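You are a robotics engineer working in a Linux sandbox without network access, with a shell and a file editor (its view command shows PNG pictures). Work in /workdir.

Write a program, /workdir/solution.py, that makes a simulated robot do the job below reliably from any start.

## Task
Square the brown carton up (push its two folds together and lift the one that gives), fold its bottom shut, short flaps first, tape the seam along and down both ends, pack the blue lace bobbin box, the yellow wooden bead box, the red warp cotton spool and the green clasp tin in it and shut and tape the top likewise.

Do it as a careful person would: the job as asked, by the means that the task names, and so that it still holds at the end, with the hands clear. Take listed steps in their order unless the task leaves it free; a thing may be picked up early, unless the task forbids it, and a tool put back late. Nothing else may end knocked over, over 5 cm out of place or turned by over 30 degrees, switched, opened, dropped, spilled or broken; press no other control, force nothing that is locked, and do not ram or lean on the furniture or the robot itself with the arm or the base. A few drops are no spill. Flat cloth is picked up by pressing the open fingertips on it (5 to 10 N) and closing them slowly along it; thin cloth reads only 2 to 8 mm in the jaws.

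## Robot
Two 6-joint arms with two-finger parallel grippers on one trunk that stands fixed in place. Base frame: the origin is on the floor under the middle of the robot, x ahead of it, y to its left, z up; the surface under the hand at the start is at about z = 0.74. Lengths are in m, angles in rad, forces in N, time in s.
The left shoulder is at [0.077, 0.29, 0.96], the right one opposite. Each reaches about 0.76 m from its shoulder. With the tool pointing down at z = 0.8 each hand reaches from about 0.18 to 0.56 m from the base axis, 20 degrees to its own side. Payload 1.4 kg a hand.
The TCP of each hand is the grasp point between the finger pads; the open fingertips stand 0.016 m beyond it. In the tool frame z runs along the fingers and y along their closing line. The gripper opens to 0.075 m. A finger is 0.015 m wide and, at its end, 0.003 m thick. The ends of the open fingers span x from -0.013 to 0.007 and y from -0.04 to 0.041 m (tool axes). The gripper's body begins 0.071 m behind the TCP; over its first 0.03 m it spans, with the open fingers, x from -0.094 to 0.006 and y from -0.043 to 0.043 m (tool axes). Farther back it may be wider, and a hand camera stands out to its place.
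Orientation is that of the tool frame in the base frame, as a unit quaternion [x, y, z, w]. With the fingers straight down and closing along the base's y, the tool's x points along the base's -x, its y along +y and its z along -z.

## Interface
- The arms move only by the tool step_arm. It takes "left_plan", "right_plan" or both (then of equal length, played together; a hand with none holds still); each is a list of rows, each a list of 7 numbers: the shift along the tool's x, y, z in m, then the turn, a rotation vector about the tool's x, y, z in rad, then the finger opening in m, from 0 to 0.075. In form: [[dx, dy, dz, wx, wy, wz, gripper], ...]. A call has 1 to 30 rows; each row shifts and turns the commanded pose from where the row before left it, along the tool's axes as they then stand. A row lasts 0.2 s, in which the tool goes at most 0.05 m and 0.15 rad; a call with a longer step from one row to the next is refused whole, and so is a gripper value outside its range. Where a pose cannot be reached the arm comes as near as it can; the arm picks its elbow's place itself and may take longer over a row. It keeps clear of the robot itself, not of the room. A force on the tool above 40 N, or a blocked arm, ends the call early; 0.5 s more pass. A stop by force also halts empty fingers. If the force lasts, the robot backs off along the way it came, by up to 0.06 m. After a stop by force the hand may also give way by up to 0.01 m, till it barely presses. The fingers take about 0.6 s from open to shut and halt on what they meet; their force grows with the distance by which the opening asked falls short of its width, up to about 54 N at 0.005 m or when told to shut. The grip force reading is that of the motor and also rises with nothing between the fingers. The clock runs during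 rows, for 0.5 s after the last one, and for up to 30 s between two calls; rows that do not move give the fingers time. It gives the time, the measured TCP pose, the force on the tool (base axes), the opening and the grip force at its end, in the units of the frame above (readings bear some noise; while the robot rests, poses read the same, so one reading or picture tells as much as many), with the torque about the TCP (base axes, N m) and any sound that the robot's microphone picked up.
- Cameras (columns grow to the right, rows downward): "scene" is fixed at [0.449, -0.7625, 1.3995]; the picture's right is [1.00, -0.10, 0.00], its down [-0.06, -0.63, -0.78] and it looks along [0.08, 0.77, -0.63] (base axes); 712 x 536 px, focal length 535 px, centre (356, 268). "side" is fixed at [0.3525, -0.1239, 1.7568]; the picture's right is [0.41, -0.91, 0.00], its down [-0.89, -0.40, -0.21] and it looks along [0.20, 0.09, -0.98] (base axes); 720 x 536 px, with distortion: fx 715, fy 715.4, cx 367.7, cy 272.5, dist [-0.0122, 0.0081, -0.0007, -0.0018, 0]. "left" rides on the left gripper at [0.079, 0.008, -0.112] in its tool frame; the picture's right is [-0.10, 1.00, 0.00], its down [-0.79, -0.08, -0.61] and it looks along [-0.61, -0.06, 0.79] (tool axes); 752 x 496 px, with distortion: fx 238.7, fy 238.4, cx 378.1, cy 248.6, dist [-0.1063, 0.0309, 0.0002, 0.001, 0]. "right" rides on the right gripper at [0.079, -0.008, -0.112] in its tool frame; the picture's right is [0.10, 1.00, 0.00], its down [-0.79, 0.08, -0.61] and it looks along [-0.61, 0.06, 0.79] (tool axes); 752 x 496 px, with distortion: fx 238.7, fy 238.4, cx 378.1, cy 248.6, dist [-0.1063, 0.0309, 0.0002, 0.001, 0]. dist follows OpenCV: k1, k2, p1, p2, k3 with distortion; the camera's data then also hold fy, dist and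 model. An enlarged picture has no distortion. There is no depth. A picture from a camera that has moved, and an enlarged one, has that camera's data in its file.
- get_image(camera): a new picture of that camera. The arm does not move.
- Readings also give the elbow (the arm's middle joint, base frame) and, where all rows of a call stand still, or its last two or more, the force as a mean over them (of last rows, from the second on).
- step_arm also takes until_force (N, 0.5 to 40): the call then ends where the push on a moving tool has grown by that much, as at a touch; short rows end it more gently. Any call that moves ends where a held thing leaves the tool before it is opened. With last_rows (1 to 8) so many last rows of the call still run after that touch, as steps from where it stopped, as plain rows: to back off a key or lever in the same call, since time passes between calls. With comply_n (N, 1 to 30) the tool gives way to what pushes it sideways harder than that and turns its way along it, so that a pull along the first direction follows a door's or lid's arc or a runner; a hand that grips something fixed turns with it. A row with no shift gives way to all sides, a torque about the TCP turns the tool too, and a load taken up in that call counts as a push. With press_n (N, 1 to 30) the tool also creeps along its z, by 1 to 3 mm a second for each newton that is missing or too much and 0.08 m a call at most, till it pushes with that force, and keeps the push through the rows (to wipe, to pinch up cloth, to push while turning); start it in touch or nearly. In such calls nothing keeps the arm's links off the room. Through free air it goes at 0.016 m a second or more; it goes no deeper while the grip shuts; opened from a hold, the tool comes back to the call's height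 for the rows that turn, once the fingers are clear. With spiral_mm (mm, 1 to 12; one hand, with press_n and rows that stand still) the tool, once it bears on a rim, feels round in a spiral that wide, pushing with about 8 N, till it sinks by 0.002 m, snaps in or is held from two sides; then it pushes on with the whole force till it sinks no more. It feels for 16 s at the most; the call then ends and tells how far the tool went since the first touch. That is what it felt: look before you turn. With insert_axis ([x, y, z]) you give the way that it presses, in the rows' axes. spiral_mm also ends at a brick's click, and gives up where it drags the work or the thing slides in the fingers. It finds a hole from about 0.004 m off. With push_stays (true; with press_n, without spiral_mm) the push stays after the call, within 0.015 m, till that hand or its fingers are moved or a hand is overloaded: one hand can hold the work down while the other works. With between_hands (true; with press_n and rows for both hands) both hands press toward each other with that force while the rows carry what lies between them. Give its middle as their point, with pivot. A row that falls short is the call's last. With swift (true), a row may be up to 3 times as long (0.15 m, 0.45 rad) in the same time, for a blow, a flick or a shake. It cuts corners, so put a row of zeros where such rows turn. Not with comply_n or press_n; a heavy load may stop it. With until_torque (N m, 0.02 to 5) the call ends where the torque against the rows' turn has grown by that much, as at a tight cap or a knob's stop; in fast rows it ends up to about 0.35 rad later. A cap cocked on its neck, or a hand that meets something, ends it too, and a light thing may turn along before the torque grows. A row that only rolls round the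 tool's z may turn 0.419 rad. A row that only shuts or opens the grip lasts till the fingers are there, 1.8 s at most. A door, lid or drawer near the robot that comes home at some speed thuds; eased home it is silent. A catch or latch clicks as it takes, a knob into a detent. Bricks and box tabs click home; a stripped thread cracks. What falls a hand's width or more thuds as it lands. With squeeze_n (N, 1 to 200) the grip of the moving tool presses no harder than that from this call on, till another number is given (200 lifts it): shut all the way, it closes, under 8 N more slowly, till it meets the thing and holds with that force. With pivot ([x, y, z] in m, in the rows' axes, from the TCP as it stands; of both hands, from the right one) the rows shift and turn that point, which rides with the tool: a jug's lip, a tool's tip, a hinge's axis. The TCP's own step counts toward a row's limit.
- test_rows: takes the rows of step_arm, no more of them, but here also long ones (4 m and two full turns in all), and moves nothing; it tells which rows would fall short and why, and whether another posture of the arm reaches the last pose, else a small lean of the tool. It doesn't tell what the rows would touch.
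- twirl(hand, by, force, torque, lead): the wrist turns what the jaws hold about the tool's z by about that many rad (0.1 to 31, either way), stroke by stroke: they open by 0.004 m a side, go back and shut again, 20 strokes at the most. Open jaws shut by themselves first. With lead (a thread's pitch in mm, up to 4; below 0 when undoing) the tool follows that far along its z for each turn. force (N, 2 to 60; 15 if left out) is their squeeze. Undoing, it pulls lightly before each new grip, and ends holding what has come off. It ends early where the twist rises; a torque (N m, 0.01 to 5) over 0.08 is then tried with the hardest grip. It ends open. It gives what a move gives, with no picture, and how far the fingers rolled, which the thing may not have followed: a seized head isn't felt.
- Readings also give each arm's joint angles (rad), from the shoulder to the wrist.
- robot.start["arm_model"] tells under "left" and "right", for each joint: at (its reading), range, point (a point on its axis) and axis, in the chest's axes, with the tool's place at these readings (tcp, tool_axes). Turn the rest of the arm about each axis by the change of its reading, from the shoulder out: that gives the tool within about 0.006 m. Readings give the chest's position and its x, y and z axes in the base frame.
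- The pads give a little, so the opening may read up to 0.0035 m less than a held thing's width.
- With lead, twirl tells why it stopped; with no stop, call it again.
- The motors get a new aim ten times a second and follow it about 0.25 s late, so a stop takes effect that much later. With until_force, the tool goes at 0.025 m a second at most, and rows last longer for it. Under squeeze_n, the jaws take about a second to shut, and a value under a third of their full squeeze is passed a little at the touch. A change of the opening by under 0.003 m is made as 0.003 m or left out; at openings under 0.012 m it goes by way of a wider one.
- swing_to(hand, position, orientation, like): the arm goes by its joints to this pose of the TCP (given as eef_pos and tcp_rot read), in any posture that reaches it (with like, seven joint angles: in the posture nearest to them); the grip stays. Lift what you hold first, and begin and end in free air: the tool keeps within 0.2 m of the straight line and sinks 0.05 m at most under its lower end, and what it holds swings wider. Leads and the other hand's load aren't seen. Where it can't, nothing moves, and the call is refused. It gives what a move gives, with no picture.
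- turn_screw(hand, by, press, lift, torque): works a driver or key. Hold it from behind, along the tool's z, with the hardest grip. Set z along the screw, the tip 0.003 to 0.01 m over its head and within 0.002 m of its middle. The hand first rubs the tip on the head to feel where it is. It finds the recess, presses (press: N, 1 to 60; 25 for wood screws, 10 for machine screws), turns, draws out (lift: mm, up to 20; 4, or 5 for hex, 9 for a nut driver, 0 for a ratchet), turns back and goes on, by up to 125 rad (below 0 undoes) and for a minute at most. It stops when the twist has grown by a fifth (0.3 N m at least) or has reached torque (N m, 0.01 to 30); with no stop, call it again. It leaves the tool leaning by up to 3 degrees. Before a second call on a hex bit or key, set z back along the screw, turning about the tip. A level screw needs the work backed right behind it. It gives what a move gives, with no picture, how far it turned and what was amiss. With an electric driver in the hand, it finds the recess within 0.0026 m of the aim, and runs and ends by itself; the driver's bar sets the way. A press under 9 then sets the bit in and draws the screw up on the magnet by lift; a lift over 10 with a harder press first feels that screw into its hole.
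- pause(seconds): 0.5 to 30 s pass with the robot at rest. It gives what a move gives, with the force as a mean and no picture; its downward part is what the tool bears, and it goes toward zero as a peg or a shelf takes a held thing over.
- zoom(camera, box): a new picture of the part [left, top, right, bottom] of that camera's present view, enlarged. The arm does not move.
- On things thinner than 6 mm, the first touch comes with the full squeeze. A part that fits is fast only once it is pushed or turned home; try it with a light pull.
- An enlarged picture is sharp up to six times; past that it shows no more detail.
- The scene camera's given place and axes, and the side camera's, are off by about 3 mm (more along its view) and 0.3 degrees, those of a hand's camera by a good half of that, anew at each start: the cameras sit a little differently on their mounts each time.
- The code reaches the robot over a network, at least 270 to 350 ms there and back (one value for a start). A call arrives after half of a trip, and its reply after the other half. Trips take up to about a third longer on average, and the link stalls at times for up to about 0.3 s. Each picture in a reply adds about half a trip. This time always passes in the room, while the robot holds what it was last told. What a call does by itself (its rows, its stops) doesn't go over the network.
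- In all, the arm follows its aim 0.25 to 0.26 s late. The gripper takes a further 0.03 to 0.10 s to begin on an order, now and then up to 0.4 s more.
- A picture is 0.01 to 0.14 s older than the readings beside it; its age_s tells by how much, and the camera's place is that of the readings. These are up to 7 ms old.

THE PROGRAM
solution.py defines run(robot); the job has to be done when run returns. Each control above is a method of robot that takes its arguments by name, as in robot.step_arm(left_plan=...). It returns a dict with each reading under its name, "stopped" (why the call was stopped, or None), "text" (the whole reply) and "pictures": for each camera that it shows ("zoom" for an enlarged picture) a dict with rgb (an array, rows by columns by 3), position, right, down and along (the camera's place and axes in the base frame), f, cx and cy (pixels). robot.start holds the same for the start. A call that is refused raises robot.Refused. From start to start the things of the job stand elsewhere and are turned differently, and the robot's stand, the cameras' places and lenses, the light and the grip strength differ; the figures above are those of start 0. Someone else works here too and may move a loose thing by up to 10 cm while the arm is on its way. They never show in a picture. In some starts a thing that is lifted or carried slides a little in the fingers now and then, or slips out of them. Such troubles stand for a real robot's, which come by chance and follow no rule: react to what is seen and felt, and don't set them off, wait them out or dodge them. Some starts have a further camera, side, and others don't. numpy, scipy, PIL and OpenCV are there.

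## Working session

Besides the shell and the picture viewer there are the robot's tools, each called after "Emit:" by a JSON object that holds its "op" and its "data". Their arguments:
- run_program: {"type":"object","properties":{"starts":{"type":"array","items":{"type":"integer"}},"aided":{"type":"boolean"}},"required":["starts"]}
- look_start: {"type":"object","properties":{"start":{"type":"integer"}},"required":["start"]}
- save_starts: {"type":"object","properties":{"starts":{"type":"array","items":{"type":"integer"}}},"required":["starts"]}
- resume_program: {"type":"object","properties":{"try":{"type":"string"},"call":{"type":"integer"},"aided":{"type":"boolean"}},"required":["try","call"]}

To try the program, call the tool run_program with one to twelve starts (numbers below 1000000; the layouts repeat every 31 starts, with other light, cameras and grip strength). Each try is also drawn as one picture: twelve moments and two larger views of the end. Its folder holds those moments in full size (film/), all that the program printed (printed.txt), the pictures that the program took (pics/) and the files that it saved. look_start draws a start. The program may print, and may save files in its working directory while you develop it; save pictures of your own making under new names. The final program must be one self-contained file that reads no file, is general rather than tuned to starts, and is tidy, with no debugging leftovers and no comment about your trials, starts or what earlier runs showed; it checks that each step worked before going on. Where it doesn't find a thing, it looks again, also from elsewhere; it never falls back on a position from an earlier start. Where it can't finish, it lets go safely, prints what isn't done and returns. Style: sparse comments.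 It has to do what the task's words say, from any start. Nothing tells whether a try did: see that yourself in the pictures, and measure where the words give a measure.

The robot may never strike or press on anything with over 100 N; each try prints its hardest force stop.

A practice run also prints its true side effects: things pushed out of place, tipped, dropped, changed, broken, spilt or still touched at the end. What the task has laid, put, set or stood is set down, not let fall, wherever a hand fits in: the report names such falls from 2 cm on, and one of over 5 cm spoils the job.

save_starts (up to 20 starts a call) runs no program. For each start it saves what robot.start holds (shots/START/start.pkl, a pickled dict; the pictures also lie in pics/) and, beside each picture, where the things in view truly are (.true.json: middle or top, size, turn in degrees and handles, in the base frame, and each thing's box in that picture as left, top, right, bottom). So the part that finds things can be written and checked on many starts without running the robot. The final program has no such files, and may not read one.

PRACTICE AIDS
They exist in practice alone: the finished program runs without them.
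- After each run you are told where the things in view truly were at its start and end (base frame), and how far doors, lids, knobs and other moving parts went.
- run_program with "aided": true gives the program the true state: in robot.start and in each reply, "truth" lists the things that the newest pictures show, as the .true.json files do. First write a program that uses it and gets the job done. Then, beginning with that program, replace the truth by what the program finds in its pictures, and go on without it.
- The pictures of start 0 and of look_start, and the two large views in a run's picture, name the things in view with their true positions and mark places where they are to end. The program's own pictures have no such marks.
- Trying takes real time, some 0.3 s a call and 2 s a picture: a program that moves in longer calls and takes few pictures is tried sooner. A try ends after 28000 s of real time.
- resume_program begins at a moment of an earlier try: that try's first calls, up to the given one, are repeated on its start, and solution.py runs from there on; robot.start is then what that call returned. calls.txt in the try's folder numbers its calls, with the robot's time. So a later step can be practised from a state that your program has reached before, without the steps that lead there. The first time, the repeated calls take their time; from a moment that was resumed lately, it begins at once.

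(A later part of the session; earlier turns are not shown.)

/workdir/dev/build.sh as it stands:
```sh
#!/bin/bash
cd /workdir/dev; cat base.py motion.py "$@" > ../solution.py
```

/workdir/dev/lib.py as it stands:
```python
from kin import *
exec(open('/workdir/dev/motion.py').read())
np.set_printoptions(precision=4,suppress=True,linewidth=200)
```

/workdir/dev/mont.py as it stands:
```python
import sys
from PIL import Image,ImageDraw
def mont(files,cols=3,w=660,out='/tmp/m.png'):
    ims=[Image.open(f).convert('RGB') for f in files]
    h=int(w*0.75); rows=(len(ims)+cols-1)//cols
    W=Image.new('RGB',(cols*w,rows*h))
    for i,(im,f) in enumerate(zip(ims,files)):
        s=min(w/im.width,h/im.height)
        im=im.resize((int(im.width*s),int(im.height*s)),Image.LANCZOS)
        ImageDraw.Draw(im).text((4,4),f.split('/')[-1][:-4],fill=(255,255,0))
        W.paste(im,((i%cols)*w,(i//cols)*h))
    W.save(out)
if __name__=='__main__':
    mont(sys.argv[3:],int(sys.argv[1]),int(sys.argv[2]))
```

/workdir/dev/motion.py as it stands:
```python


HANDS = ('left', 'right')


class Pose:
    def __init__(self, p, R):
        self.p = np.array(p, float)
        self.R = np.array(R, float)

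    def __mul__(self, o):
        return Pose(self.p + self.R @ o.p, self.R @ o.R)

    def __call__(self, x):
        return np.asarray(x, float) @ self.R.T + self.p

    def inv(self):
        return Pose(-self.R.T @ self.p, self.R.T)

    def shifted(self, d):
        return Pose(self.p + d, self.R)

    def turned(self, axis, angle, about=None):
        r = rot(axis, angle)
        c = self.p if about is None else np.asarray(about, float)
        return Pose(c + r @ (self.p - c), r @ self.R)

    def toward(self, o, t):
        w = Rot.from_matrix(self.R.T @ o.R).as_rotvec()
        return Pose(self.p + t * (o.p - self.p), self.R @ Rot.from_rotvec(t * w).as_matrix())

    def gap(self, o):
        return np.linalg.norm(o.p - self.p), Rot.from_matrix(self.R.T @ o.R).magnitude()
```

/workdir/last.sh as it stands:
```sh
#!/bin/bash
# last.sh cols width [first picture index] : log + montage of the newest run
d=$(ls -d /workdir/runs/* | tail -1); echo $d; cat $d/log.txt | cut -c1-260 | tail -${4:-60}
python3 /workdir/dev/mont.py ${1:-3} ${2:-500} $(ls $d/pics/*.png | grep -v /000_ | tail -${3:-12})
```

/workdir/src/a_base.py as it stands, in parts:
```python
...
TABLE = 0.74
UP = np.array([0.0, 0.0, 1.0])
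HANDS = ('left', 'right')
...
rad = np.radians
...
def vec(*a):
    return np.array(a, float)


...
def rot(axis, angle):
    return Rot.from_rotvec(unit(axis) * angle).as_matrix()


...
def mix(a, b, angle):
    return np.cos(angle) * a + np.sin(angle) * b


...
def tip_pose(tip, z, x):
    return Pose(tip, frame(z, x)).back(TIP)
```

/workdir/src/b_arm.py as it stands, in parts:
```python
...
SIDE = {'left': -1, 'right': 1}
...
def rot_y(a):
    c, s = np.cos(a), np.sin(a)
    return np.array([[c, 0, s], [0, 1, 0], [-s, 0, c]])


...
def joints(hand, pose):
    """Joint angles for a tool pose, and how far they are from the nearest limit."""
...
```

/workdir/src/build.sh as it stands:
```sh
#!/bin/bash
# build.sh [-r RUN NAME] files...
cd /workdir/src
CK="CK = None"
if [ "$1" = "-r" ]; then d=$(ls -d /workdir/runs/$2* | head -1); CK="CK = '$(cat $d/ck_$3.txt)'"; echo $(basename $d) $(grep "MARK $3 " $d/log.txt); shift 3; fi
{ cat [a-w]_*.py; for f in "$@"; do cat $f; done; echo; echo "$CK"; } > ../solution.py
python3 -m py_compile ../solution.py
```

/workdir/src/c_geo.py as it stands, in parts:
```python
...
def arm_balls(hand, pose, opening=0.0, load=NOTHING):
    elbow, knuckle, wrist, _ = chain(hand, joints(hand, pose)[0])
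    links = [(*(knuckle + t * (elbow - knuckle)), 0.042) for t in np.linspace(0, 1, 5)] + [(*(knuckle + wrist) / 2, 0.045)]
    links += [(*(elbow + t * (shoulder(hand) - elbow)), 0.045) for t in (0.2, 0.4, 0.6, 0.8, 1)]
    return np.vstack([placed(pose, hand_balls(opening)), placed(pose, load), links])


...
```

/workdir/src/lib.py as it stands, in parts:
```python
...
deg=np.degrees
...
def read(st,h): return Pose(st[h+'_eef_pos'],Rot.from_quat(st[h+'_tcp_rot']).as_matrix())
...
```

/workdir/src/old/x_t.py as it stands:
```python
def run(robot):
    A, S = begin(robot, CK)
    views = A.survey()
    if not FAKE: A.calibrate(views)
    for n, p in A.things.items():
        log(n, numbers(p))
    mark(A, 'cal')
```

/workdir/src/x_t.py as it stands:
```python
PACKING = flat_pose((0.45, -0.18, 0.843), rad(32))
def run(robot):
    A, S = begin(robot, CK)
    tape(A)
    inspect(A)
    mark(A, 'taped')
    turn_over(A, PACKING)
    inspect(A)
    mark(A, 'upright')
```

```bash
cd /workdir/src; cat dev.py fake.py lib.py; ls /workdir/runs | tail -20
```

```text
# ---- dev only
import pickle, base64, zlib
np.set_printoptions(precision=4, suppress=True, linewidth=200)
LOG = open('log.txt', 'w')
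REC = []


def log(*a):
    print(*a, file=LOG, flush=True)


class Proxy:
    def __init__(self, robot, n=0):
        self._r = robot
        self.n = n
        self.start = robot.start
        self.Refused = robot.Refused
        self.truth = {}; self.now = {}
        self._take(robot.start)

    def _take(self, r):
        t = r.get('truth')
        if t:
            t = t['things'] if isinstance(t, dict) else t
            self.now = {x['name']: x for x in t}
            self.truth.update(self.now)

    def __getattr__(self, name):
        f = getattr(self._r, name)
        def call(**kw):
            r = f(**kw)
            self.n += 1
            self._take(r)
            return r
        return call


_send = Arms.send


def send(self, track, **options):
    for h, t in track.items():
        m = margin(h, t)
        if m < 0.026:
            k = int(np.argmin([joints(h, p)[1] for p in t]))
            log('   !!MARGIN', h, round(np.degrees(m), 1), 'call', self.robot.n + 1, 'row', k, np.round(np.degrees(joints(h, t[k])[0])))
    n = max(map(len, track.values()))
    at = lambda h, k: actual(h, track[h][k], self.fault[h]) if h in track else self.cmd[h]
    apart = min((clear_of_balls(*[arm_balls(h, at(h, k), self.grip[h]) for h in HANDS]), k) for k in range(n))
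    if apart[0] < 0.015:
        log('   !!APART', round(apart[0], 3), 'row', apart[1], 'of', n, 'call', self.robot.n + 1)
    aim = {h: actual(h, t[-1], self.fault[h]) for h, t in track.items()}
    stopped = _send(self, track, **options)
    REC.append((self.robot.n, {h: (c.p, c.R) for h, c in self.cmd.items()}, {k: v for k, v in self.state.items() if k != 'pictures'}))
    extra = [l[:110] for l in self.state['text'].split('\n') if not l.startswith(('time', 'left_', 'right_', 'chest', 'stops so')) and 'joints allow' not in l]
    for h in track:
        m = self.read(h)
        i = lambda v: ' '.join(f'{x:.0f}' for x in v)
        log(f"#{self.robot.n} t{self.state['time']:.0f} {h[0]} [{i(m.p * 1000)}] e[{i((m.p - aim[h].p) * 1000)}|"
            f"{i(np.degrees(Rot.from_matrix(m.R @ aim[h].R.T).as_rotvec()))}] F[{i(self.force(h))}] o{self.opening(h) * 1000:.1f}", extra or '')
        extra = None
    return stopped


Arms.send = send


def show(arms, cam='scene', at=None, size=0.2):
    r = arms.robot
    if at is not None:
        c = CAMS[cam]
        q = np.array([c['right'], c['down'], c['along']]) @ (np.asarray(at) - c['position'])
        x, y, w = c['cx'] + c['f'] * q[0] / q[2], c['cy'] + c['f'] * q[1] / q[2], c['f'] * size / q[2]
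        H, W = c['shape']
        x, y = np.clip(x, w, W - w), np.clip(y, 0.75 * w, H - 0.75 * w)
        r.zoom(camera=cam, box=[int(x - w), int(y - 0.75 * w), int(x + w), int(y + 0.75 * w)])
    else:
        r.get_image(camera=cam)
    th = getattr(r, 'now', {})
    short = lambda n: ''.join(w[0] for w in n.split()[2:4])
    log(f'   PIC{r.n}', ' '.join(f"{short(n)}={t['now']:.0f}" for n, t in sorted(th.items()) if 'now' in t and 'carton' in n),
        *[f"{n[-6:]}{t['centre']} {t.get('yaw', '')} {t.get('tilt', '')}" for n, t in sorted(th.items()) if n in ('brown carton', 'red tape gun')])
    return th


CAMS = {}


def truth(A):
    t = A.robot.truth
    if 'brown carton left wall' in t and 'brown carton right wall' in t:
        l, r = [vec(*t[f'brown carton {n} wall']['centre']) for n in HANDS]
        short = lambda n: ''.join(w[0] for w in n.split()[2:4])
        log('   TRUE ', (l + r) / 2, round(np.degrees(bearing(l - r)) - 90), ' '.join(f"{short(n)}={x['now']:.0f}" for n, x in sorted(t.items()) if 'now' in x and 'carton' in n))


def begin(robot, packed=None):
    """Returns the robot and a dict of saved variables."""
    if packed is None:
        arms = Robot(Proxy(robot))
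        for k, c in robot.start['pictures'].items():
            CAMS[k] = {**{a: b for a, b in c.items() if a != 'rgb'}, 'shape': c['rgb'].shape[:2]}
        return arms, {}
    n, state, cams, truth, saved = loads(zlib.decompress(base64.b64decode(packed)))
    arms = Robot.__new__(Robot)
    arms.carton = None; arms.heard = ''
    arms.__dict__.update(state)
    arms.robot, arms.state = Proxy(robot, n), robot.start
    arms.robot.truth = truth
    CAMS.update(cams)
    return arms, saved


def dumps(x):
    import io
    class P(pickle.Pickler):
        def persistent_id(self, o):
            if isinstance(o, type) and globals().get(o.__name__) is o:
                return o.__name__
    f = io.BytesIO(); P(f, protocol=2).dump(x)
    return f.getvalue()


def loads(b):
    import io
    class U(pickle.Unpickler):
        def persistent_load(self, name):
            return globals()[name]
    return U(io.BytesIO(b)).load()


def mark(arms, name, **saved):
    if not REC or REC[-1][0] != arms.robot.n:
        arms.move(right=arms.cmd['right'])
    data = (arms.robot.n, {k: v for k, v in arms.__dict__.items() if k not in ('robot', 'state')}, CAMS, arms.robot.truth, saved)
    open(f'ck_{name}.txt', 'w').write(base64.b64encode(zlib.compress(dumps(data))).decode())
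    pickle.dump(REC, open('rec.pkl', 'wb'))
    log(f'== MARK {name} call {arms.robot.n}')



_view = Robot.view
VIEWS = []


def view(self, camera, pic):
    v = _view(self, camera, pic)
    VIEWS.append((self.robot.n, camera, {k: x for k, x in self.state.items() if k not in ('pictures', 'truth', 'arm_model')},
                  {k: x for k, x in pic.items() if k != 'rgb'}, v.pose.p, v.pose.R, v.balls, dict(self.robot.now)))
    pickle.dump(VIEWS, open('views.pkl', 'wb'))
    return v


Robot.view = view

FAKE = False


def where(A, cam=None, **k):
    G = A.carton.pose.inv() * A.read('right') * WORK_GRIP.inv()
    msg = f"   roller {np.round(G.p * 1000)} lean {np.degrees(np.arctan2(-G.R[1, 0], -G.R[2, 0])):.0f} side {np.degrees(np.arcsin(G.R[0, 0])):.0f} yaw {np.degrees(np.arcsin(G.R[1, 2])):.0f}"
    if cam:
        th = show(A, cam, **k)
        if 'red tape gun' in th:
            c = A.carton.pose.inv()(th['red tape gun']['centre'])
            msg += f" true-est centre {np.round((c - G((-0.1415, 0.0505, 0))) * 1000)}"
    log(msg)
"""Dry run of solution.py on a perfect robot: catches typos and reach problems."""
import sys,pickle,json,os,numpy as np
from scipy.spatial.transform import Rotation as Rot
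os.makedirs('/tmp/fake',exist_ok=True); os.chdir('/tmp/fake')
s=int(sys.argv[1]); ns={'__name__':'solution'}
exec(open('/workdir/solution.py').read(),ns)
class R:
    class Refused(Exception): pass
    def __init__(r):
        r.start=pickle.load(open(f'/workdir/shots/{s}/start.pkl','rb'))
        r.start['truth']=[t for c in r.start['pictures'] for t in json.load(open(f'/workdir/shots/{s}/pics/000_{c}.true.json'))['things']]
        r.st={k:v for k,v in r.start.items() if k not in('pictures','truth')}; r.st['text']=''; r.st['heard']='rip snap'
        if ns.get('CK'):
            cmd=ns['loads'](ns['zlib'].decompress(ns['base64'].b64decode(ns['CK'])))[1]['sent']
            for h,P in cmd.items(): r.st[h+'_eef_pos']=r.start[h+'_eef_pos']=P.p; r.st[h+'_tcp_rot']=r.start[h+'_tcp_rot']=Rot.from_matrix(P.R).as_quat()
    def step_arm(r,**k):
        for h in('left','right'):
            p=np.array(r.st[h+'_eef_pos']);Q=Rot.from_quat(r.st[h+'_tcp_rot'])
            for w in k.get(h+'_plan',[]):
                assert np.linalg.norm(w[:3])<=.0501 and np.linalg.norm(w[3:6])<=.1501,w
                p=p+Q.apply(w[:3]);Q=Q*Rot.from_rotvec(w[3:6]);r.st[h+'_opening']=w[6]
            r.st[h+'_eef_pos']=p;r.st[h+'_tcp_rot']=Q.as_quat()
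        r.st['time']+=.85+.2*len(k.get('left_plan',k.get('right_plan')))
        return dict(r.st)
    def swing_to(r,**k): return dict(r.st)
    def pause(r,seconds): r.st['time']+=seconds; return dict(r.st)
    def get_image(r,camera): return {'pictures':{camera:r.start['pictures'][camera]},'truth':r.start['truth']}
    def zoom(r,camera,box): return {'pictures':{'zoom':r.start['pictures'][camera]},'truth':r.start['truth']}
ns['Robot'].feel=lambda self,**p:self.move(**p)
ns['FAKE']=True
if 'Carton' in ns: ns['Carton'].fitted=lambda self,*a,**k:self
class F: support=1
ns['locate']=lambda views,parts,guess,*a,**k:(guess,F)
if len(sys.argv)>2: exec(sys.argv[2],ns)
ns['run'](R())
L=open('log.txt').read().split('\n')
print('\n'.join(l for l in L if '!!' in l or 'MARK' in l)); print([l for l in L if l.startswith('#')][-1])
import sys, json, glob, pickle, os
from PIL import Image
for f in sorted(glob.glob('/workdir/src/[a-w]_*.py')):
    exec(compile(open(f).read(), f, 'exec'))
np.set_printoptions(precision=4,suppress=True,linewidth=200)
deg=np.degrees
def log(*a): pass
def load(path):
    c=json.load(open(path[:-4]+'.json')); c['rgb']=np.array(Image.open(path).convert('RGB')); return c
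def start_of(s):
    st=pickle.load(open(f'/workdir/shots/{s}/start.pkl','rb'))
    return st,{t['name']:t for c in st['pictures'] for t in json.load(open(f'/workdir/shots/{s}/pics/000_{c}.true.json'))['things']}
def read(st,h): return Pose(st[h+'_eef_pos'],Rot.from_quat(st[h+'_tcp_rot']).as_matrix())
def flat_true(T):
    t=T['brown carton back wall']; v=-unit(vec(*t['axis'][:2],0)); u=np.cross(v,UP)
    a,b=[vec(*T[f'brown carton back {n} flap']['centre']) for n in('bottom','top')] if 'brown carton back top flap' in T and 'brown carton back bottom flap' in T else (0*v,v)
    return flat_pose(vec(*t['centre'][:2],TABLE)-0.07*u,bearing(v))
def overlay(sights,scale=1):
    ims={}
    for view,pose,solids,tint,others in sights:
        im=ims.setdefault(id(view),cv2.resize(view.rgb.astype(np.uint8),None,fx=scale,fy=scale,interpolation=cv2.INTER_CUBIC))
        w,n=outline(view,pose,solids,others)
        if not len(w): continue
        uv=view.project(w@np.vstack(solids),pose); e=edge_profiles(view,uv,n,tint,1).max(axis=1)
        for p,g in zip(uv,e): cv2.circle(im,tuple(int(v) for v in ((p+0.5)*scale-0.5)*16),16,(0,255,0) if g>0.5 else (255,0,255),-1,cv2.LINE_AA,4)
    return list(ims.values())
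def sheet(ims,cols,w,path='/tmp/m.png'):
    ims=[cv2.resize(i,(w,int(w*i.shape[0]/i.shape[1])),interpolation=cv2.INTER_AREA) for i in ims]; h=max(i.shape[0] for i in ims)
    W=np.zeros((h*((len(ims)+cols-1)//cols),w*cols,3),np.uint8)
    for k,i in enumerate(ims): W[k//cols*h:k//cols*h+i.shape[0],k%cols*w:k%cols*w+w]=i
    Image.fromarray(W).save(path)
def run_dir(tag):
    return sorted(glob.glob(f'/workdir/runs/{tag}*'))[-1]
def recorded(tag):
    d=run_dir(tag); V=pickle.load(open(d+'/views.pkl','rb')); out=[]
    files=sorted(glob.glob(d+'/pics/*.png'),key=lambda f:int(os.path.basename(f).split('_')[0]))
    metas={f:json.load(open(f[:-4]+'.json')) for f in files}
    for n,cam,st,meta,p,R,balls,now in V:
        f=next(f for f in files if (n==0)==('/000_' in f) and np.allclose(metas[f]['position'],meta['position'],atol=2e-4) and abs(metas[f]['f']-meta['f'])<0.2); files.remove(f)
        pic=dict(meta); pic['rgb']=np.array(Image.open(f).convert('RGB')); out.append((n,cam,st,pic,Pose(p,R),balls,now))
    return out
def resurvey(tag):
    R=recorded(tag)
    class B: pass
    b=B(); b.start=dict(R[0][2]); b.start['pictures']={r[1]:r[3] for r in R if r[0]==0}
    A=Robot(b); views=[]
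    for n,cam,st,pic,*_ in R:
        if n>21: break
        A.state=st; views.append(A.view(cam,pic))
    T={}
    for r in R[:16][::-1]: T.update(r[6])
    return A,views,T
def as_seen(tag,calls=None):
    out=[]
    for n,cam,st,pic,P,balls,now in recorded(tag):
        if calls is None or n in calls:
            v=View(pic,P,balls,cam); v.n=n; v.now=now; v.state=st; out.append(v)
    return out
def paint_fit(fit,scale=1):
    return overlay([(v,fit.camera(k),s,p,o) for k,v in enumerate(fit.views) for s,p,o in fit.shapes(fit.x)],scale)
def crop(view,im,centre,size):
    s=im.shape[1]/view.rgb.shape[1]; u,v=view.project(np.array([centre]))[0]*s; w=size*view.focal[0]/np.linalg.norm(centre-view.pose.p)*s
    M=np.array([[150/w,0,150-150*u/w],[0,150/w,150-150*v/w]]); return cv2.warpAffine(im,M,(300,300),flags=cv2.INTER_AREA)
043_start24
043_start25
043_start27
043_start28
044_start24
045_start24
046_start24
047_start24
048_start16
048_start24
048_start28
048_start6
049_start24
050_start24
051_start24
052_start24
053_start24
054_start24
055_start24
056_start24
```

```bash
cd /workdir/src; ./build.sh -r 049_start24 long dev.py x_t.py; python3 fake.py 24; rm -f /tmp/m.png
```

```text
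049_start24 == MARK long call 97
   !!route left 2 -0.038 [0.065 0.136]
== MARK taped call 141
== MARK side call 156
   !!route right 2 0.003 [-0.002  0.223]
== MARK upright call 171
#171 t151 r [303 -249 982] e[0 0 -0|0 -0 -0] F[0 -1 -0] o75.0 ['']
```

Emit:
{"op": "resume_program", "data": {"try": "049_start24", "call": 97, "aided": true}}

```text
start 24: the program ran to its end; ended at 362 s after 71 calls; force stops 0; side effects: none; picture: runs/057_start24/film.png
truly, at the start (base frame, m): brown carton middle [0.395, -0.1, 0.741], turned -90.0 degrees; blue lace bobbin box middle [0.352, 0.221, 0.754], turned -176.0 degrees; brown carton inside top [0.35, -0.1, 0.813], turned -90.0 degrees; yellow wooden bead box middle [0.601, 0.135, 0.758], turned -154.0 degrees; red warp cotton spool middle [0.259, 0.109, 0.761], turned -59.0 degrees; green clasp tin middle [0.489, 0.201, 0.757], turned -168.0 degrees; brown carton left bottom flap middle [0.313, -0.07, 0.747], turned to 0.0 degrees (shut 90.0, open 0.0); brown carton front bottom flap middle [0.31, -0.1, 0.741], turned to 0.0 degrees (shut 90.0, open 0.0); brown carton left wall middle [0.395, -0.07, 0.747], turned to 2.0 degrees (shut 90.0, open 0.0); brown carton back bottom flap middle [0.309, -0.24, 0.75], turned to 0.0 degrees (shut 90.0, open 0.0); brown carton back wall middle [0.395, -0.24, 0.75], turned to 178.0 degrees (shut 90.0, open 0.0); brown carton left top flap middle [0.477, -0.07, 0.747], turned to 0.0 degrees (shut 90.0, open 0.0); brown carton front top flap middle [0.48, -0.1, 0.741], turned to 0.0 degrees (shut 90.0, open 0.0); brown carton back top flap middle [0.48, -0.24, 0.75], turned to 0.0 degrees (shut 90.0, open 0.0); red tape gun middle [0.414, -0.486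, 0.769], turned 10.0 degrees; door lever middle [0.089, 0.522, 1.021], turned to -0.0 degrees (shut 0.0, open 40.0)
truly, at the end (base frame, m): brown carton middle [0.479, -0.156, 0.885], turned -60.0 degrees; blue lace bobbin box middle [0.352, 0.221, 0.754], turned -176.0 degrees; yellow wooden bead box middle [0.601, 0.135, 0.758], turned -154.0 degrees; red warp cotton spool middle [0.259, 0.109, 0.761], turned -59.0 degrees; green clasp tin middle [0.489, 0.201, 0.757], turned -168.0 degrees; brown carton front top flap middle [0.405, -0.199, 0.884], turned to 0.3 degrees (shut 90.0, open 0.0); brown carton left wall middle [0.43, -0.071, 0.813], turned to 87.3 degrees (shut 90.0, open 0.0); brown carton left top flap middle [0.36, -0.113, 0.813], turned to 1.4 degrees (shut 90.0, open 0.0); brown carton left bottom flap middle [0.487, -0.079, 0.815], turned to 93.0 degrees (shut 90.0, open 0.0); brown carton right top flap middle [0.461, -0.288, 0.813], turned to -0.0 degrees (shut 90.0, open 0.0); brown carton front bottom flap middle [0.523, -0.132, 0.849], turned to 90.2 degrees (shut 90.0, open 0.0); brown carton back top flap middle [0.409, -0.204, 0.742], turned to 1.2 degrees (shut 90.0, open 0.0); brown carton right wall middle [0.532, -0.247, 0.813], turned to 87.3 degrees (shut 90.0, open 0.0); brown carton back bottom flap middle [0.526, -0.137, 0.777], turned to 90.2 degrees (shut 90.0, open 0.0); brown carton right bottom flap middle [0.552, -0.195, 0.812], turned to 93.9 degrees (shut 90.0, open 0.0); brown carton back wall middle [0.483, -0.162, 0.741], turned to 92.7 degrees (shut 90.0, open 0.0)
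truly, parts that move: brown carton left bottom flap turns from 90 (shut) to 0 (open) degrees: 0 at the start, 0 to 94.4 on the way, 93 at the end; brown carton front bottom flap turns from 90 (shut) to 0 (open) degrees: 0 at the start, 0 to 90.4 on the way, 90.2 at the end; brown carton left wall turns from 90 (shut) to 0 (open) degrees: 2 at the start, 2 to 87.3 on the way, 87.3 at the end; brown carton back bottom flap turns from 90 (shut) to 0 (open) degrees: 0 at the start, 0 to 90.5 on the way, 90.2 at the end; brown carton back wall turns from 90 (shut) to 0 (open) degrees: 178 at the start, 92.7 to 178 on the way, 92.7 at the end; brown carton left top flap turns from 90 (shut) to 0 (open) degrees: 0 at the start, 0 to 2.5 on the way, 1.4 at the end; brown carton front top flap turns from 90 (shut) to 0 (open) degrees: 0 at the start, 0 to 2 on the way, 0.3 at the end; brown carton back top flap turns from 90 (shut) to 0 (open) degrees: 0 at the start, 0 to 1.9 on the way, 1.2 at the end
```

```bash
cd /workdir; ./last.sh 4 400 24 100
```

```text
/workdir/runs/057_start24
#98 t196 r [319 -431 911] e[0 1 3|0 -0 0] F[0 -0 2] o49.9 
   gun [ 0.4154 -0.4815  0.1872] [ 0.416  -0.4813  0.1901] 0.8411531523747063 [0.414, -0.486, 0.769]
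#102 t200 r [342 -513 844] e[0 0 2|0 -0 -0] F[-2 2 0] o49.9 
#103 t202 r [343 -513 764] e[1 0 2|0 -0 -0] F[-1 1 1] o49.9 
#104 t203 r [343 -514 764] e[0 -1 2|0 -0 -0] F[1 -1 2] o21.8 
#105 t206 r [390 -558 766] e[1 -1 4|-0 -0 -0] F[-1 -0 3] o21.8 
#106 t209 r [390 -559 766] e[1 -2 4|-0 -0 -0] F[-1 0 0] o49.9 
#107 t211 r [388 -558 841] e[-1 -1 -1|-0 0 -0] F[0 1 -1] o49.9 
#108 t216 r [386 -561 836] e[-1 -0 1|-0 0 1] F[-0 1 1] o49.9 
#109 t218 r [405 -533 765] e[-0 -1 3|-0 -0 0] F[-1 -0 4] o49.9 
#110 t220 r [406 -533 765] e[1 -1 3|-0 -0 -0] F[-1 0 4] o21.8 
#111 t222 r [403 -537 905] e[-2 -6 -7|-2 1 1] F[-1 2 -6] o21.8 
#112 t223 l [371 -78 1002] e[-1 1 -0|0 -0 -0] F[-2 1 0] o60.1 
#113 t225 l [370 -78 967] e[-2 1 0|0 -0 -0] F[-0 -0 2] o60.1 
#114 t228 l [368 -76 924] e[15 -19 24|-6 -5 0] F[-3 3 18] o59.5 
#115 t234 r [541 -312 1065] e[-8 -0 -9|0 3 -1] F[-1 -1 -2] o21.8 
#116 t238 r [529 -249 1038] e[10 -15 -5|-6 -3 -2] F[6 -4 -2] o21.8 
   roller [   2. -112.  -62.] lean -0 side 0 yaw -1
#117 t245 r [445 -156 1115] e[4 -1 8|0 -2 1] F[3 -1 4] o21.8 ['heard: rip, rip, rip']
   roller [ -2. -23.  13.] lean 11 side -0 yaw -1
#118 t247 l [369 -76 950] e[-0 -0 -2|-0 0 -0] F[1 -2 -2] o60.1 
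#119 t249 l [442 -68 951] e[0 0 1|-0 -1 0] F[-5 3 -1] o0.0 
#120 t252 l [441 -67 921] e[-6 -13 27|-7 2 -1] F[-1 2 14] o0.0 
#121 t259 r [282 31 1078] e[-6 1 -7|1 2 1] F[-0 1 -2] o21.8 ['heard: rip, rip, rip']
#122 t261 r [254 65 1027] e[-4 3 -6|1 2 2] F[0 -2 -3] o21.8 
   roller [ -2. 127. -10.] lean 59 side 0 yaw -0
#123 t264 r [265 55 984] e[-6 15 -5|6 3 3] F[-2 3 -1] o21.8 ['heard: rip']
   roller [  0. 114. -55.] lean 58 side 0 yaw 0
#124 t267 r [292 25 1020] e[-8 16 -6|6 4 3] F[-2 7 -6] o21.8 ['heard: snap']
   roller [  4. 114. -54.] lean 42 side 1 yaw -0
#125 t270 l [440 -69 968] e[-2 0 -2|-0 0 0] F[-4 1 -2] o0.0 
#125 t270 r [327 -17 1163] e[-5 -2 -12|-2 2 0] F[-1 -1 -6] o21.8 
   !!route left 2 -0.038 [0.065 0.136]
#126 t274 l [289 133 1041] e[-2 -1 1|-0 0 -0] F[-0 -0 1] o74.9 
#127 t281 r [410 -549 918] e[-3 -8 -4|-3 1 1] F[1 -0 -2] o21.8 
#128 t282 r [402 -540 877] e[-3 -8 -5|-3 1 1] F[-4 4 -5] o21.8 
#129 t284 r [404 -539 789] e[-1 -7 -3|-3 1 1] F[-1 0 -3] o21.8 
#130 t286 r [405 -533 765] e[0 -2 3|-1 0 1] F[0 -1 5] o21.8 
#131 t288 r [405 -534 766] e[0 -2 4|-1 0 1] F[-1 0 0] o49.9 
#132 t290 r [389 -560 834] e[2 1 -0|0 0 -0] F[-1 0 -2] o49.9 
#133 t295 l [354 59 1039] e[-2 1 -1|0 0 -0] F[-2 2 -2] o74.9 
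#133 t295 r [288 -227 1052] e[-1 0 1|0 0 -0] F[-1 -0 -0] o74.9 
   carton [ 0.4267 -0.147   0.91  ] [41. -3. 89. 88. 95. 94. -1. -0. -2. -1.] 0.73 [0.0012 0.0012 0.0039] [('left', 123, 164), ('right', 123, 192), ('scene', 147, 202), ('side', 166, 198)]
   TRUE  [ 0.425 -0.15   0.86 ] 41 bb=90 bt=-0 bw=93 fb=90 ft=2 lb=94 lt=0 lw=87 rb=95 rt=-0 rw=87
#138 t299 r [288 -227 1052] e[-1 0 1|0 0 0] F[1 0 -0] o74.9 
== MARK taped call 138
#139 t305 l [312 -37 876] e[-1 2 1|-0 -0 0] F[0 0 2] o69.9 
#139 t305 r [509 -271 881] e[0 -0 4|0 -1 0] F[-1 0 2] o0.0 
#140 t308 l [335 -64 875] e[-2 18 -10|5 0 2] F[-7 9 -1] o69.9 
#140 t308 r [487 -245 878] e[11 -8 -1|-1 -3 -1] F[3 -5 -0] o0.0 
   PIC141 bb=90 bw=93 fb=90 ft=1 lb=94 lt=0 lw=87 rb=95 rt=-0 rw=87 carton[0.366, -0.197, 0.861] -46.0 90
#142 t312 l [355 -57 907] e[-13 18 -22|6 4 0] F[-5 8 0] o69.9 
#142 t312 r [494 -248 910] e[9 -6 0|-2 -2 -1] F[0 -3 1] o0.0 
   PIC143 bb=90 bw=93 fb=90 ft=1 lb=94 lt=0 lw=87 rb=95 rt=-0 rw=87 carton[0.375, -0.197, 0.884] -49.0 91
#144 t317 l [374 -53 834] e[-21 9 -15|3 6 -2] F[-8 9 2] o69.9 
#144 t317 r [504 -252 850] e[10 -5 8|0 -3 -1] F[3 -5 5] o0.0 
   PIC145 bb=90 bt=1 bw=93 fb=90 lb=94 lt=2 lw=87 rb=95 rt=-0 rw=87 carton[0.385, -0.201, 0.86] -49.0 90
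#146 t320 l [356 -28 826] e[-2 1 -2|0 0 1] F[3 -1 -3] o69.9 
#146 t320 r [524 -283 834] e[0 0 4|0 0 0] F[-4 3 1] o0.0 
   PIC147 bb=90 bw=93 fb=90 ft=0 lb=94 lt=1 lw=87 rb=95 rt=-0 rw=87 carton[0.385, -0.202, 0.86] -49.0 90
#148 t327 l [367 40 993] e[-1 1 1|-0 0 0] F[-2 2 2] o74.9 
#148 t327 r [294 -239 1005] e[-1 -0 1|0 0 0] F[1 -1 1] o74.9 
   carton [ 0.5033 -0.11    0.8129] [41.  2. 89. 88. 95. 94. -2. -1. -5. -1.] 0.36 [0.0014 0.0015 0.0063] [('left', 48, 153), ('right', 46, 186), ('scene', 48, 129), ('side', 80, 144)]
   TRUE  [ 0.441  -0.1575  0.86  ] 41 bb=90 bt=1 bw=93 fb=90 ft=0 lb=94 lt=1 lw=87 rb=95 rt=-0 rw=87
#153 t330 r [294 -239 1005] e[-1 -0 1|0 0 0] F[0 -1 0] o74.9 
== MARK side call 153
#154 t337 l [350 -33 829] e[-2 1 0|-0 -0 0] F[-0 -1 2] o69.9 
#154 t337 r [548 -267 837] e[1 -1 5|0 -1 0] F[-0 0 1] o0.0 
#155 t340 l [374 -60 830] e[-3 19 -11|4 1 3] F[-6 8 0] o69.9 
#155 t340 r [525 -240 832] e[11 -8 -1|-2 -3 -1] F[3 -6 0] o0.0 
   PIC156 bb=90 bt=1 bw=93 fb=90 lb=94 lt=2 lw=87 rb=95 rt=-0 rw=87 carton[0.387, -0.208, 0.86] -47.0 90
#157 t344 l [384 -61 857] e[-14 18 -22|5 4 0] F[-7 9 0] o69.9 
#157 t344 r [516 -256 856] e[10 -7 -3|-2 -2 -1] F[7 -5 -2] o0.0 
   PIC158 bb=90 bt=1 bw=93 fb=90 lb=94 lt=2 lw=87 rb=95 rt=-0 rw=87 carton[0.398, -0.198, 0.921] -51.0 116
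#159 t349 l [397 -67 820] e[-17 8 -8|2 4 -2] F[-9 10 3] o69.9 
#159 t349 r [510 -276 825] e[12 -9 2|-3 -3 -1] F[3 -5 6] o0.0 
   PIC160 bb=90 bt=1 bw=93 ft=0 lb=93 lt=2 lw=87 rb=94 rt=-0 rw=87 carton[0.46, -0.169, 0.921] -56.0 165
#161 t352 l [379 -39 807] e[-1 1 -2|0 1 1] F[1 -1 -2] o69.9 
#161 t352 r [528 -303 821] e[2 3 10|2 -1 0] F[-4 6 7] o0.0 
   PIC162 bb=90 bw=93 fb=90 ft=0 lb=93 lt=1 lw=87 rb=94 rt=-0 rw=87 carton[0.479, -0.156, 0.885] -60.0 180
#163 t359 l [378 24 975] e[-2 1 1|-0 0 0] F[0 -0 1] o74.9 
#163 t359 r [303 -249 985] e[-0 -0 0|0 0 -0] F[0 -1 1] o74.9 
   carton [ 0.4441 -0.1807  0.844 ] [ 30.   1. -15.  -2.   5.   1.  88.  90.  94.  94.] 0.53 [0.0013 0.0013 0.0058] [('left', 77, 183), ('right', 87, 175), ('scene', 100, 155), ('side', 95, 157)]
   TRUE  [ 0.481 -0.159  0.813] 30 bb=90 bt=1 bw=93 fb=90 ft=0 lb=93 lt=1 lw=87 rb=94 rt=-0 rw=87
#168 t362 r [303 -249 985] e[-0 -1 0|0 0 -0] F[-0 0 -0] o74.9 
== MARK upright call 168
```

View /tmp/m.png

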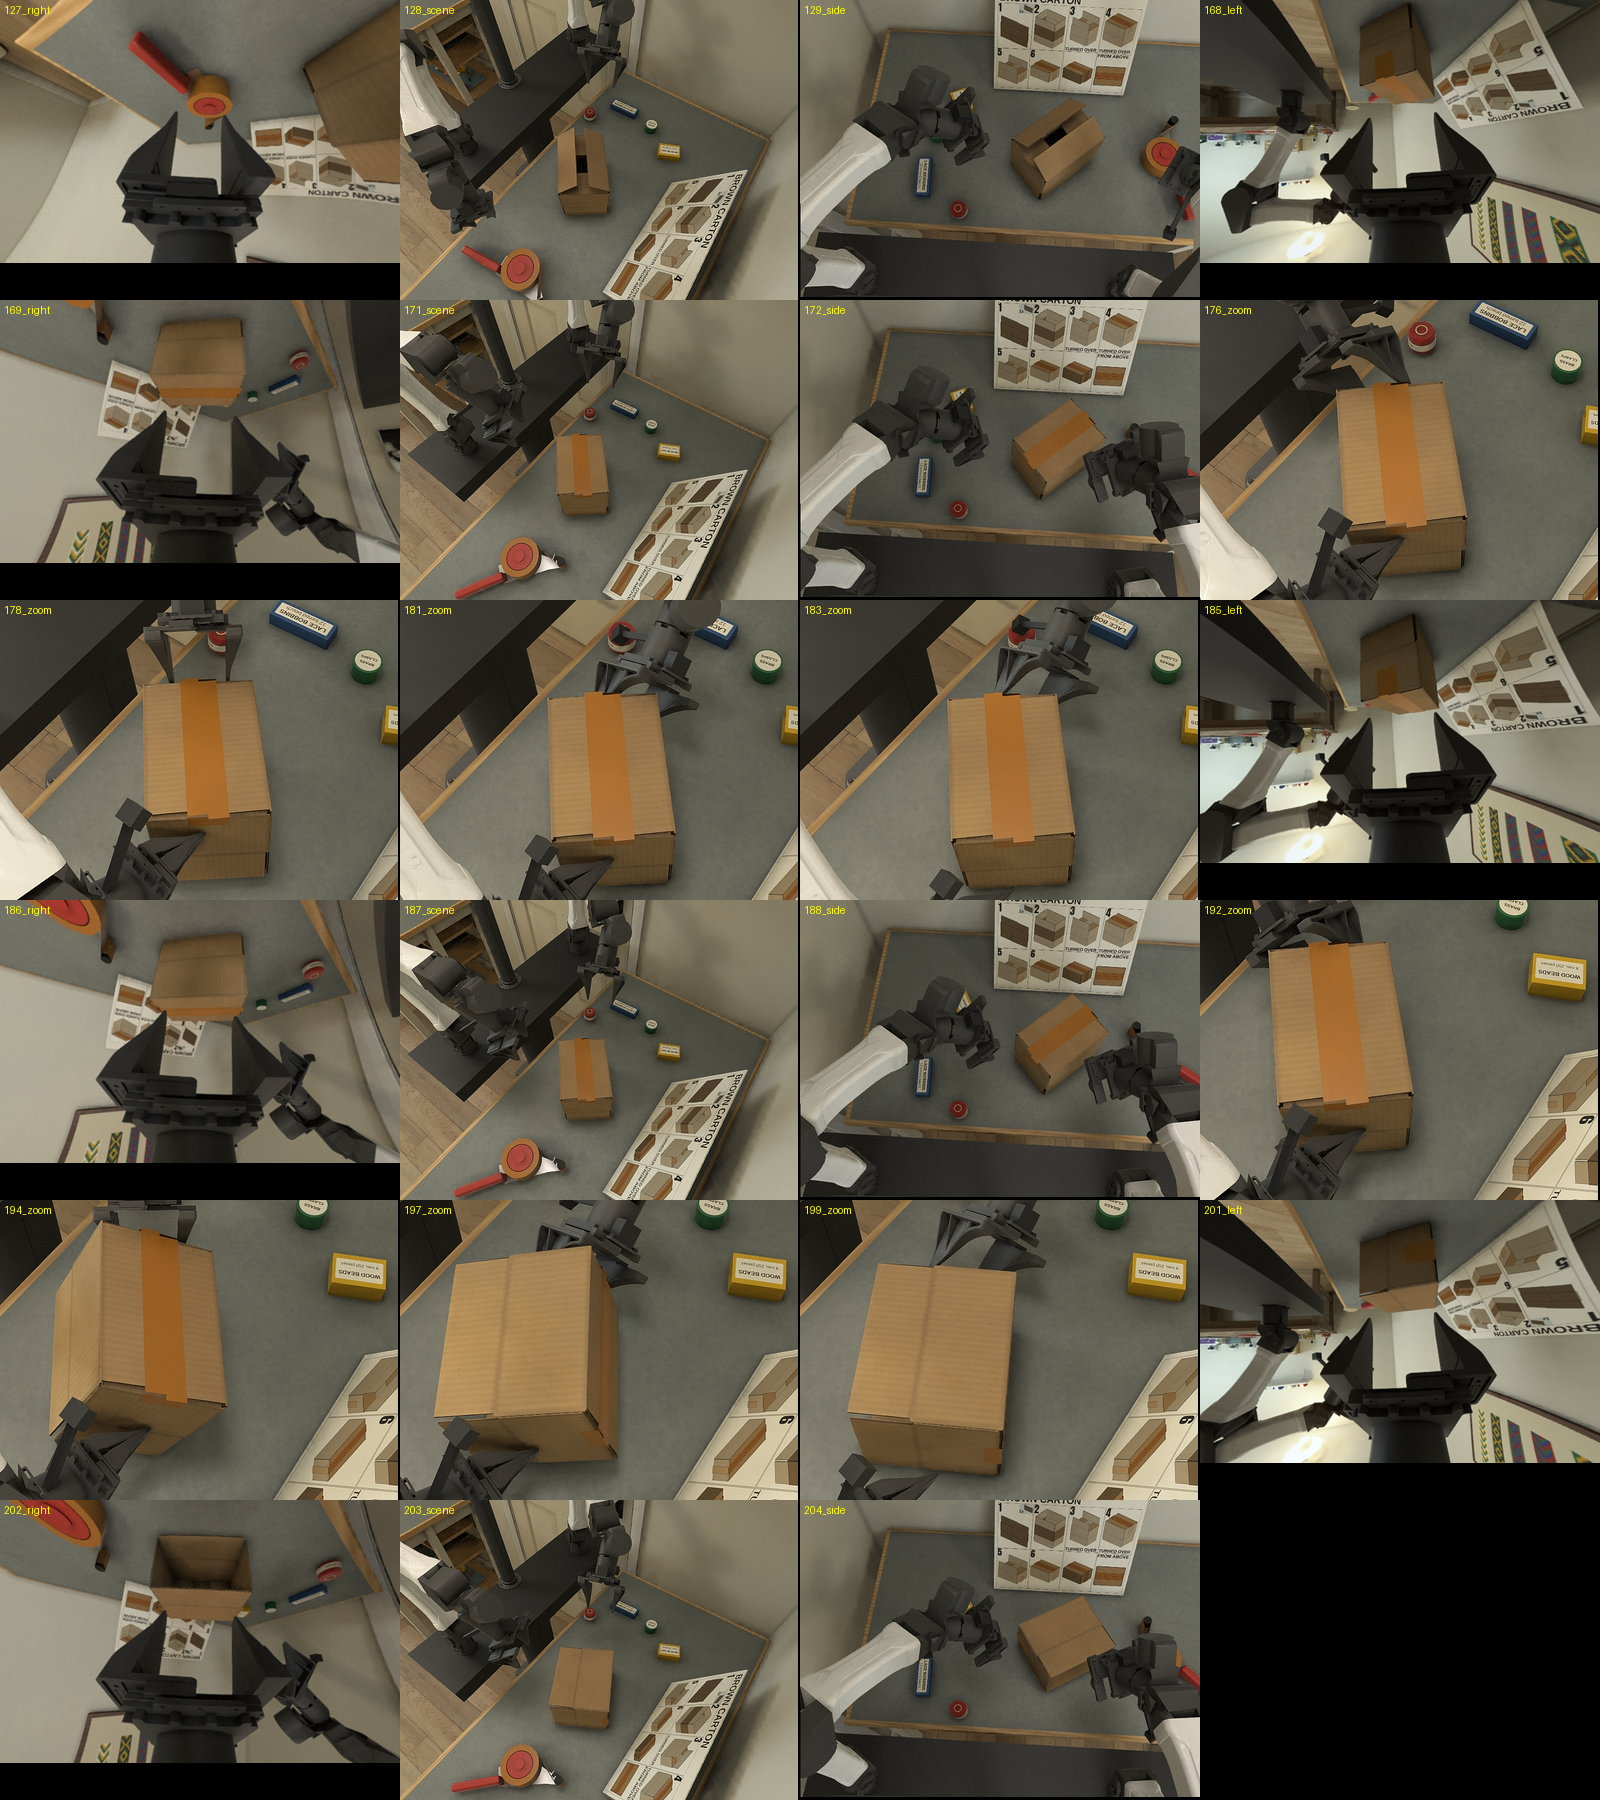

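```bash
cd /workdir; cat > /tmp/k.py <<'E'
exec(open('/workdir/src/lib.py').read())
def test(hand,c,yaw,a,ph,side,span=90,h0=0.11,h1=0.0715,hm=0.15):
    axes=rot(UP,rad(yaw)); inward=SIDE[hand]*axes[:,1]; m=9; cl=9
    for t in np.linspace(0,1,7):
        z=np.interp(t,[0,.17,.5,.83,1],[h0,hm-0.01,hm,hm-0.03,h1])
        tip=vec(*c,TABLE+z)-0.1035*inward
        p=tip_pose(tip,mix(axes@rot_y(rad(ph+(t-.5)*span))[:,0],inward,rad(a)),side*inward)
        m=min(m,joints(hand,p)[1]); b=arm_balls(hand,p,0.07); cl=min(cl,(b[:,2]-b[:,3]).min()-TABLE)
    return deg(m),cl
for c in (0.45,-0.14),(0.45,-0.08):
  for yaw in 42,30,15,0,-10:
    for hand in HANDS:
        R=[]
        for a in range(40,80,5):
            for ph in range(30,130,10):
                for side in -1,1:
                    m,cl=test(hand,c,yaw,a,ph,side)
                    if cl>0.02: R.append((round(m),a,ph,side,round(cl,3)))
        R.sort(reverse=True); print(c,yaw,hand,[tuple(map(float,r)) for r in R[:4]])
E
python3 /tmp/k.py; python3 - <<'E'
from PIL import Image
d='/workdir/runs/057_start24/pics/'
ims=[Image.open(d+f) for f in ('176_zoom.png','178_zoom.png','181_zoom.png','194_zoom.png')]
W=Image.new('RGB',(ims[0].width*2,ims[0].height*2))
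for k,i in enumerate(ims): W.paste(i,(k%2*ims[0].width,k//2*ims[0].height))
W.save('/tmp/m.png'); print(W.size)
E
```

```text
(0.45, -0.14) 42 left [(47.0, 50.0, 90.0, -1.0, 0.042), (45.0, 55.0, 90.0, -1.0, 0.042), (45.0, 45.0, 90.0, -1.0, 0.042), (43.0, 55.0, 80.0, -1.0, 0.046)]
(0.45, -0.14) 42 right [(-37.0, 40.0, 50.0, 1.0, 0.061), (-43.0, 45.0, 50.0, 1.0, 0.06), (-46.0, 40.0, 60.0, 1.0, 0.055), (-49.0, 45.0, 60.0, 1.0, 0.054)]
(0.45, -0.14) 30 left [(44.0, 45.0, 80.0, -1.0, 0.047), (44.0, 40.0, 80.0, -1.0, 0.048), (42.0, 50.0, 80.0, -1.0, 0.047), (40.0, 40.0, 70.0, -1.0, 0.053)]
(0.45, -0.14) 30 right [(-17.0, 40.0, 50.0, 1.0, 0.061), (-21.0, 45.0, 50.0, 1.0, 0.06), (-27.0, 40.0, 60.0, 1.0, 0.055), (-29.0, 50.0, 50.0, 1.0, 0.057)]
(0.45, -0.14) 15 left [(33.0, 50.0, 80.0, -1.0, 0.047), (32.0, 40.0, 70.0, -1.0, 0.053), (30.0, 45.0, 80.0, -1.0, 0.047), (28.0, 55.0, 80.0, -1.0, 0.046)]
(0.45, -0.14) 15 right [(6.0, 40.0, 50.0, 1.0, 0.061), (1.0, 45.0, 50.0, 1.0, 0.06), (-4.0, 50.0, 50.0, 1.0, 0.057), (-8.0, 45.0, 50.0, -1.0, 0.064)]
(0.45, -0.14) 0 left [(20.0, 65.0, 80.0, -1.0, 0.037), (18.0, 55.0, 70.0, -1.0, 0.052), (17.0, 70.0, 80.0, -1.0, 0.027), (16.0, 60.0, 80.0, -1.0, 0.046)]
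(0.45, -0.14) 0 right [(15.0, 45.0, 60.0, 1.0, 0.054), (14.0, 50.0, 60.0, 1.0, 0.05), (13.0, 40.0, 60.0, 1.0, 0.055), (12.0, 55.0, 60.0, 1.0, 0.041)]
(0.45, -0.14) -10 left [(11.0, 70.0, 70.0, -1.0, 0.024), (11.0, 70.0, 60.0, -1.0, 0.022), (11.0, 65.0, 60.0, -1.0, 0.035), (11.0, 45.0, 60.0, 1.0, 0.054)]
(0.45, -0.14) -10 right [(19.0, 60.0, 70.0, 1.0, 0.026), (19.0, 55.0, 70.0, 1.0, 0.034), (19.0, 50.0, 70.0, 1.0, 0.043), (19.0, 45.0, 70.0, 1.0, 0.049)]
(0.45, -0.08) 42 left [(41.0, 50.0, 90.0, -1.0, 0.042), (41.0, 50.0, 80.0, -1.0, 0.047), (40.0, 45.0, 90.0, -1.0, 0.042), (40.0, 45.0, 80.0, -1.0, 0.047)]
(0.45, -0.08) 42 right [(-36.0, 40.0, 50.0, 1.0, 0.061), (-37.0, 40.0, 60.0, -1.0, 0.059), (-39.0, 40.0, 50.0, -1.0, 0.064), (-40.0, 45.0, 50.0, 1.0, 0.06)]
(0.45, -0.08) 30 left [(41.0, 40.0, 80.0, -1.0, 0.048), (37.0, 40.0, 70.0, -1.0, 0.053), (36.0, 45.0, 80.0, -1.0, 0.047), (33.0, 40.0, 90.0, -1.0, 0.043)]
(0.45, -0.08) 30 right [(-13.0, 40.0, 40.0, 1.0, 0.036), (-14.0, 40.0, 50.0, 1.0, 0.061), (-14.0, 40.0, 50.0, -1.0, 0.064), (-17.0, 45.0, 40.0, 1.0, 0.028)]
(0.45, -0.08) 15 left [(31.0, 45.0, 80.0, -1.0, 0.047), (28.0, 50.0, 80.0, -1.0, 0.047), (27.0, 40.0, 80.0, -1.0, 0.048), (25.0, 50.0, 90.0, -1.0, 0.042)]
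(0.45, -0.08) 15 right [(9.0, 45.0, 50.0, 1.0, 0.06), (7.0, 50.0, 50.0, 1.0, 0.057), (4.0, 40.0, 50.0, 1.0, 0.061), (3.0, 55.0, 50.0, 1.0, 0.047)]
(0.45, -0.08) 0 left [(18.0, 65.0, 80.0, -1.0, 0.037), (17.0, 60.0, 80.0, -1.0, 0.046), (16.0, 50.0, 70.0, -1.0, 0.052), (15.0, 70.0, 80.0, -1.0, 0.027)]
(0.45, -0.08) 0 right [(18.0, 60.0, 60.0, 1.0, 0.031), (15.0, 55.0, 60.0, 1.0, 0.041), (12.0, 60.0, 70.0, 1.0, 0.026), (12.0, 55.0, 70.0, 1.0, 0.034)]
(0.45, -0.08) -10 left [(20.0, 60.0, 60.0, 1.0, 0.031), (18.0, 55.0, 60.0, 1.0, 0.041), (15.0, 50.0, 60.0, 1.0, 0.05), (14.0, 45.0, 60.0, 1.0, 0.054)]
(0.45, -0.08) -10 right [(23.0, 60.0, 80.0, 1.0, 0.022), (21.0, 55.0, 80.0, 1.0, 0.029), (19.0, 65.0, 80.0, -1.0, 0.037), (19.0, 50.0, 80.0, 1.0, 0.037)]
(1424, 1072)
```

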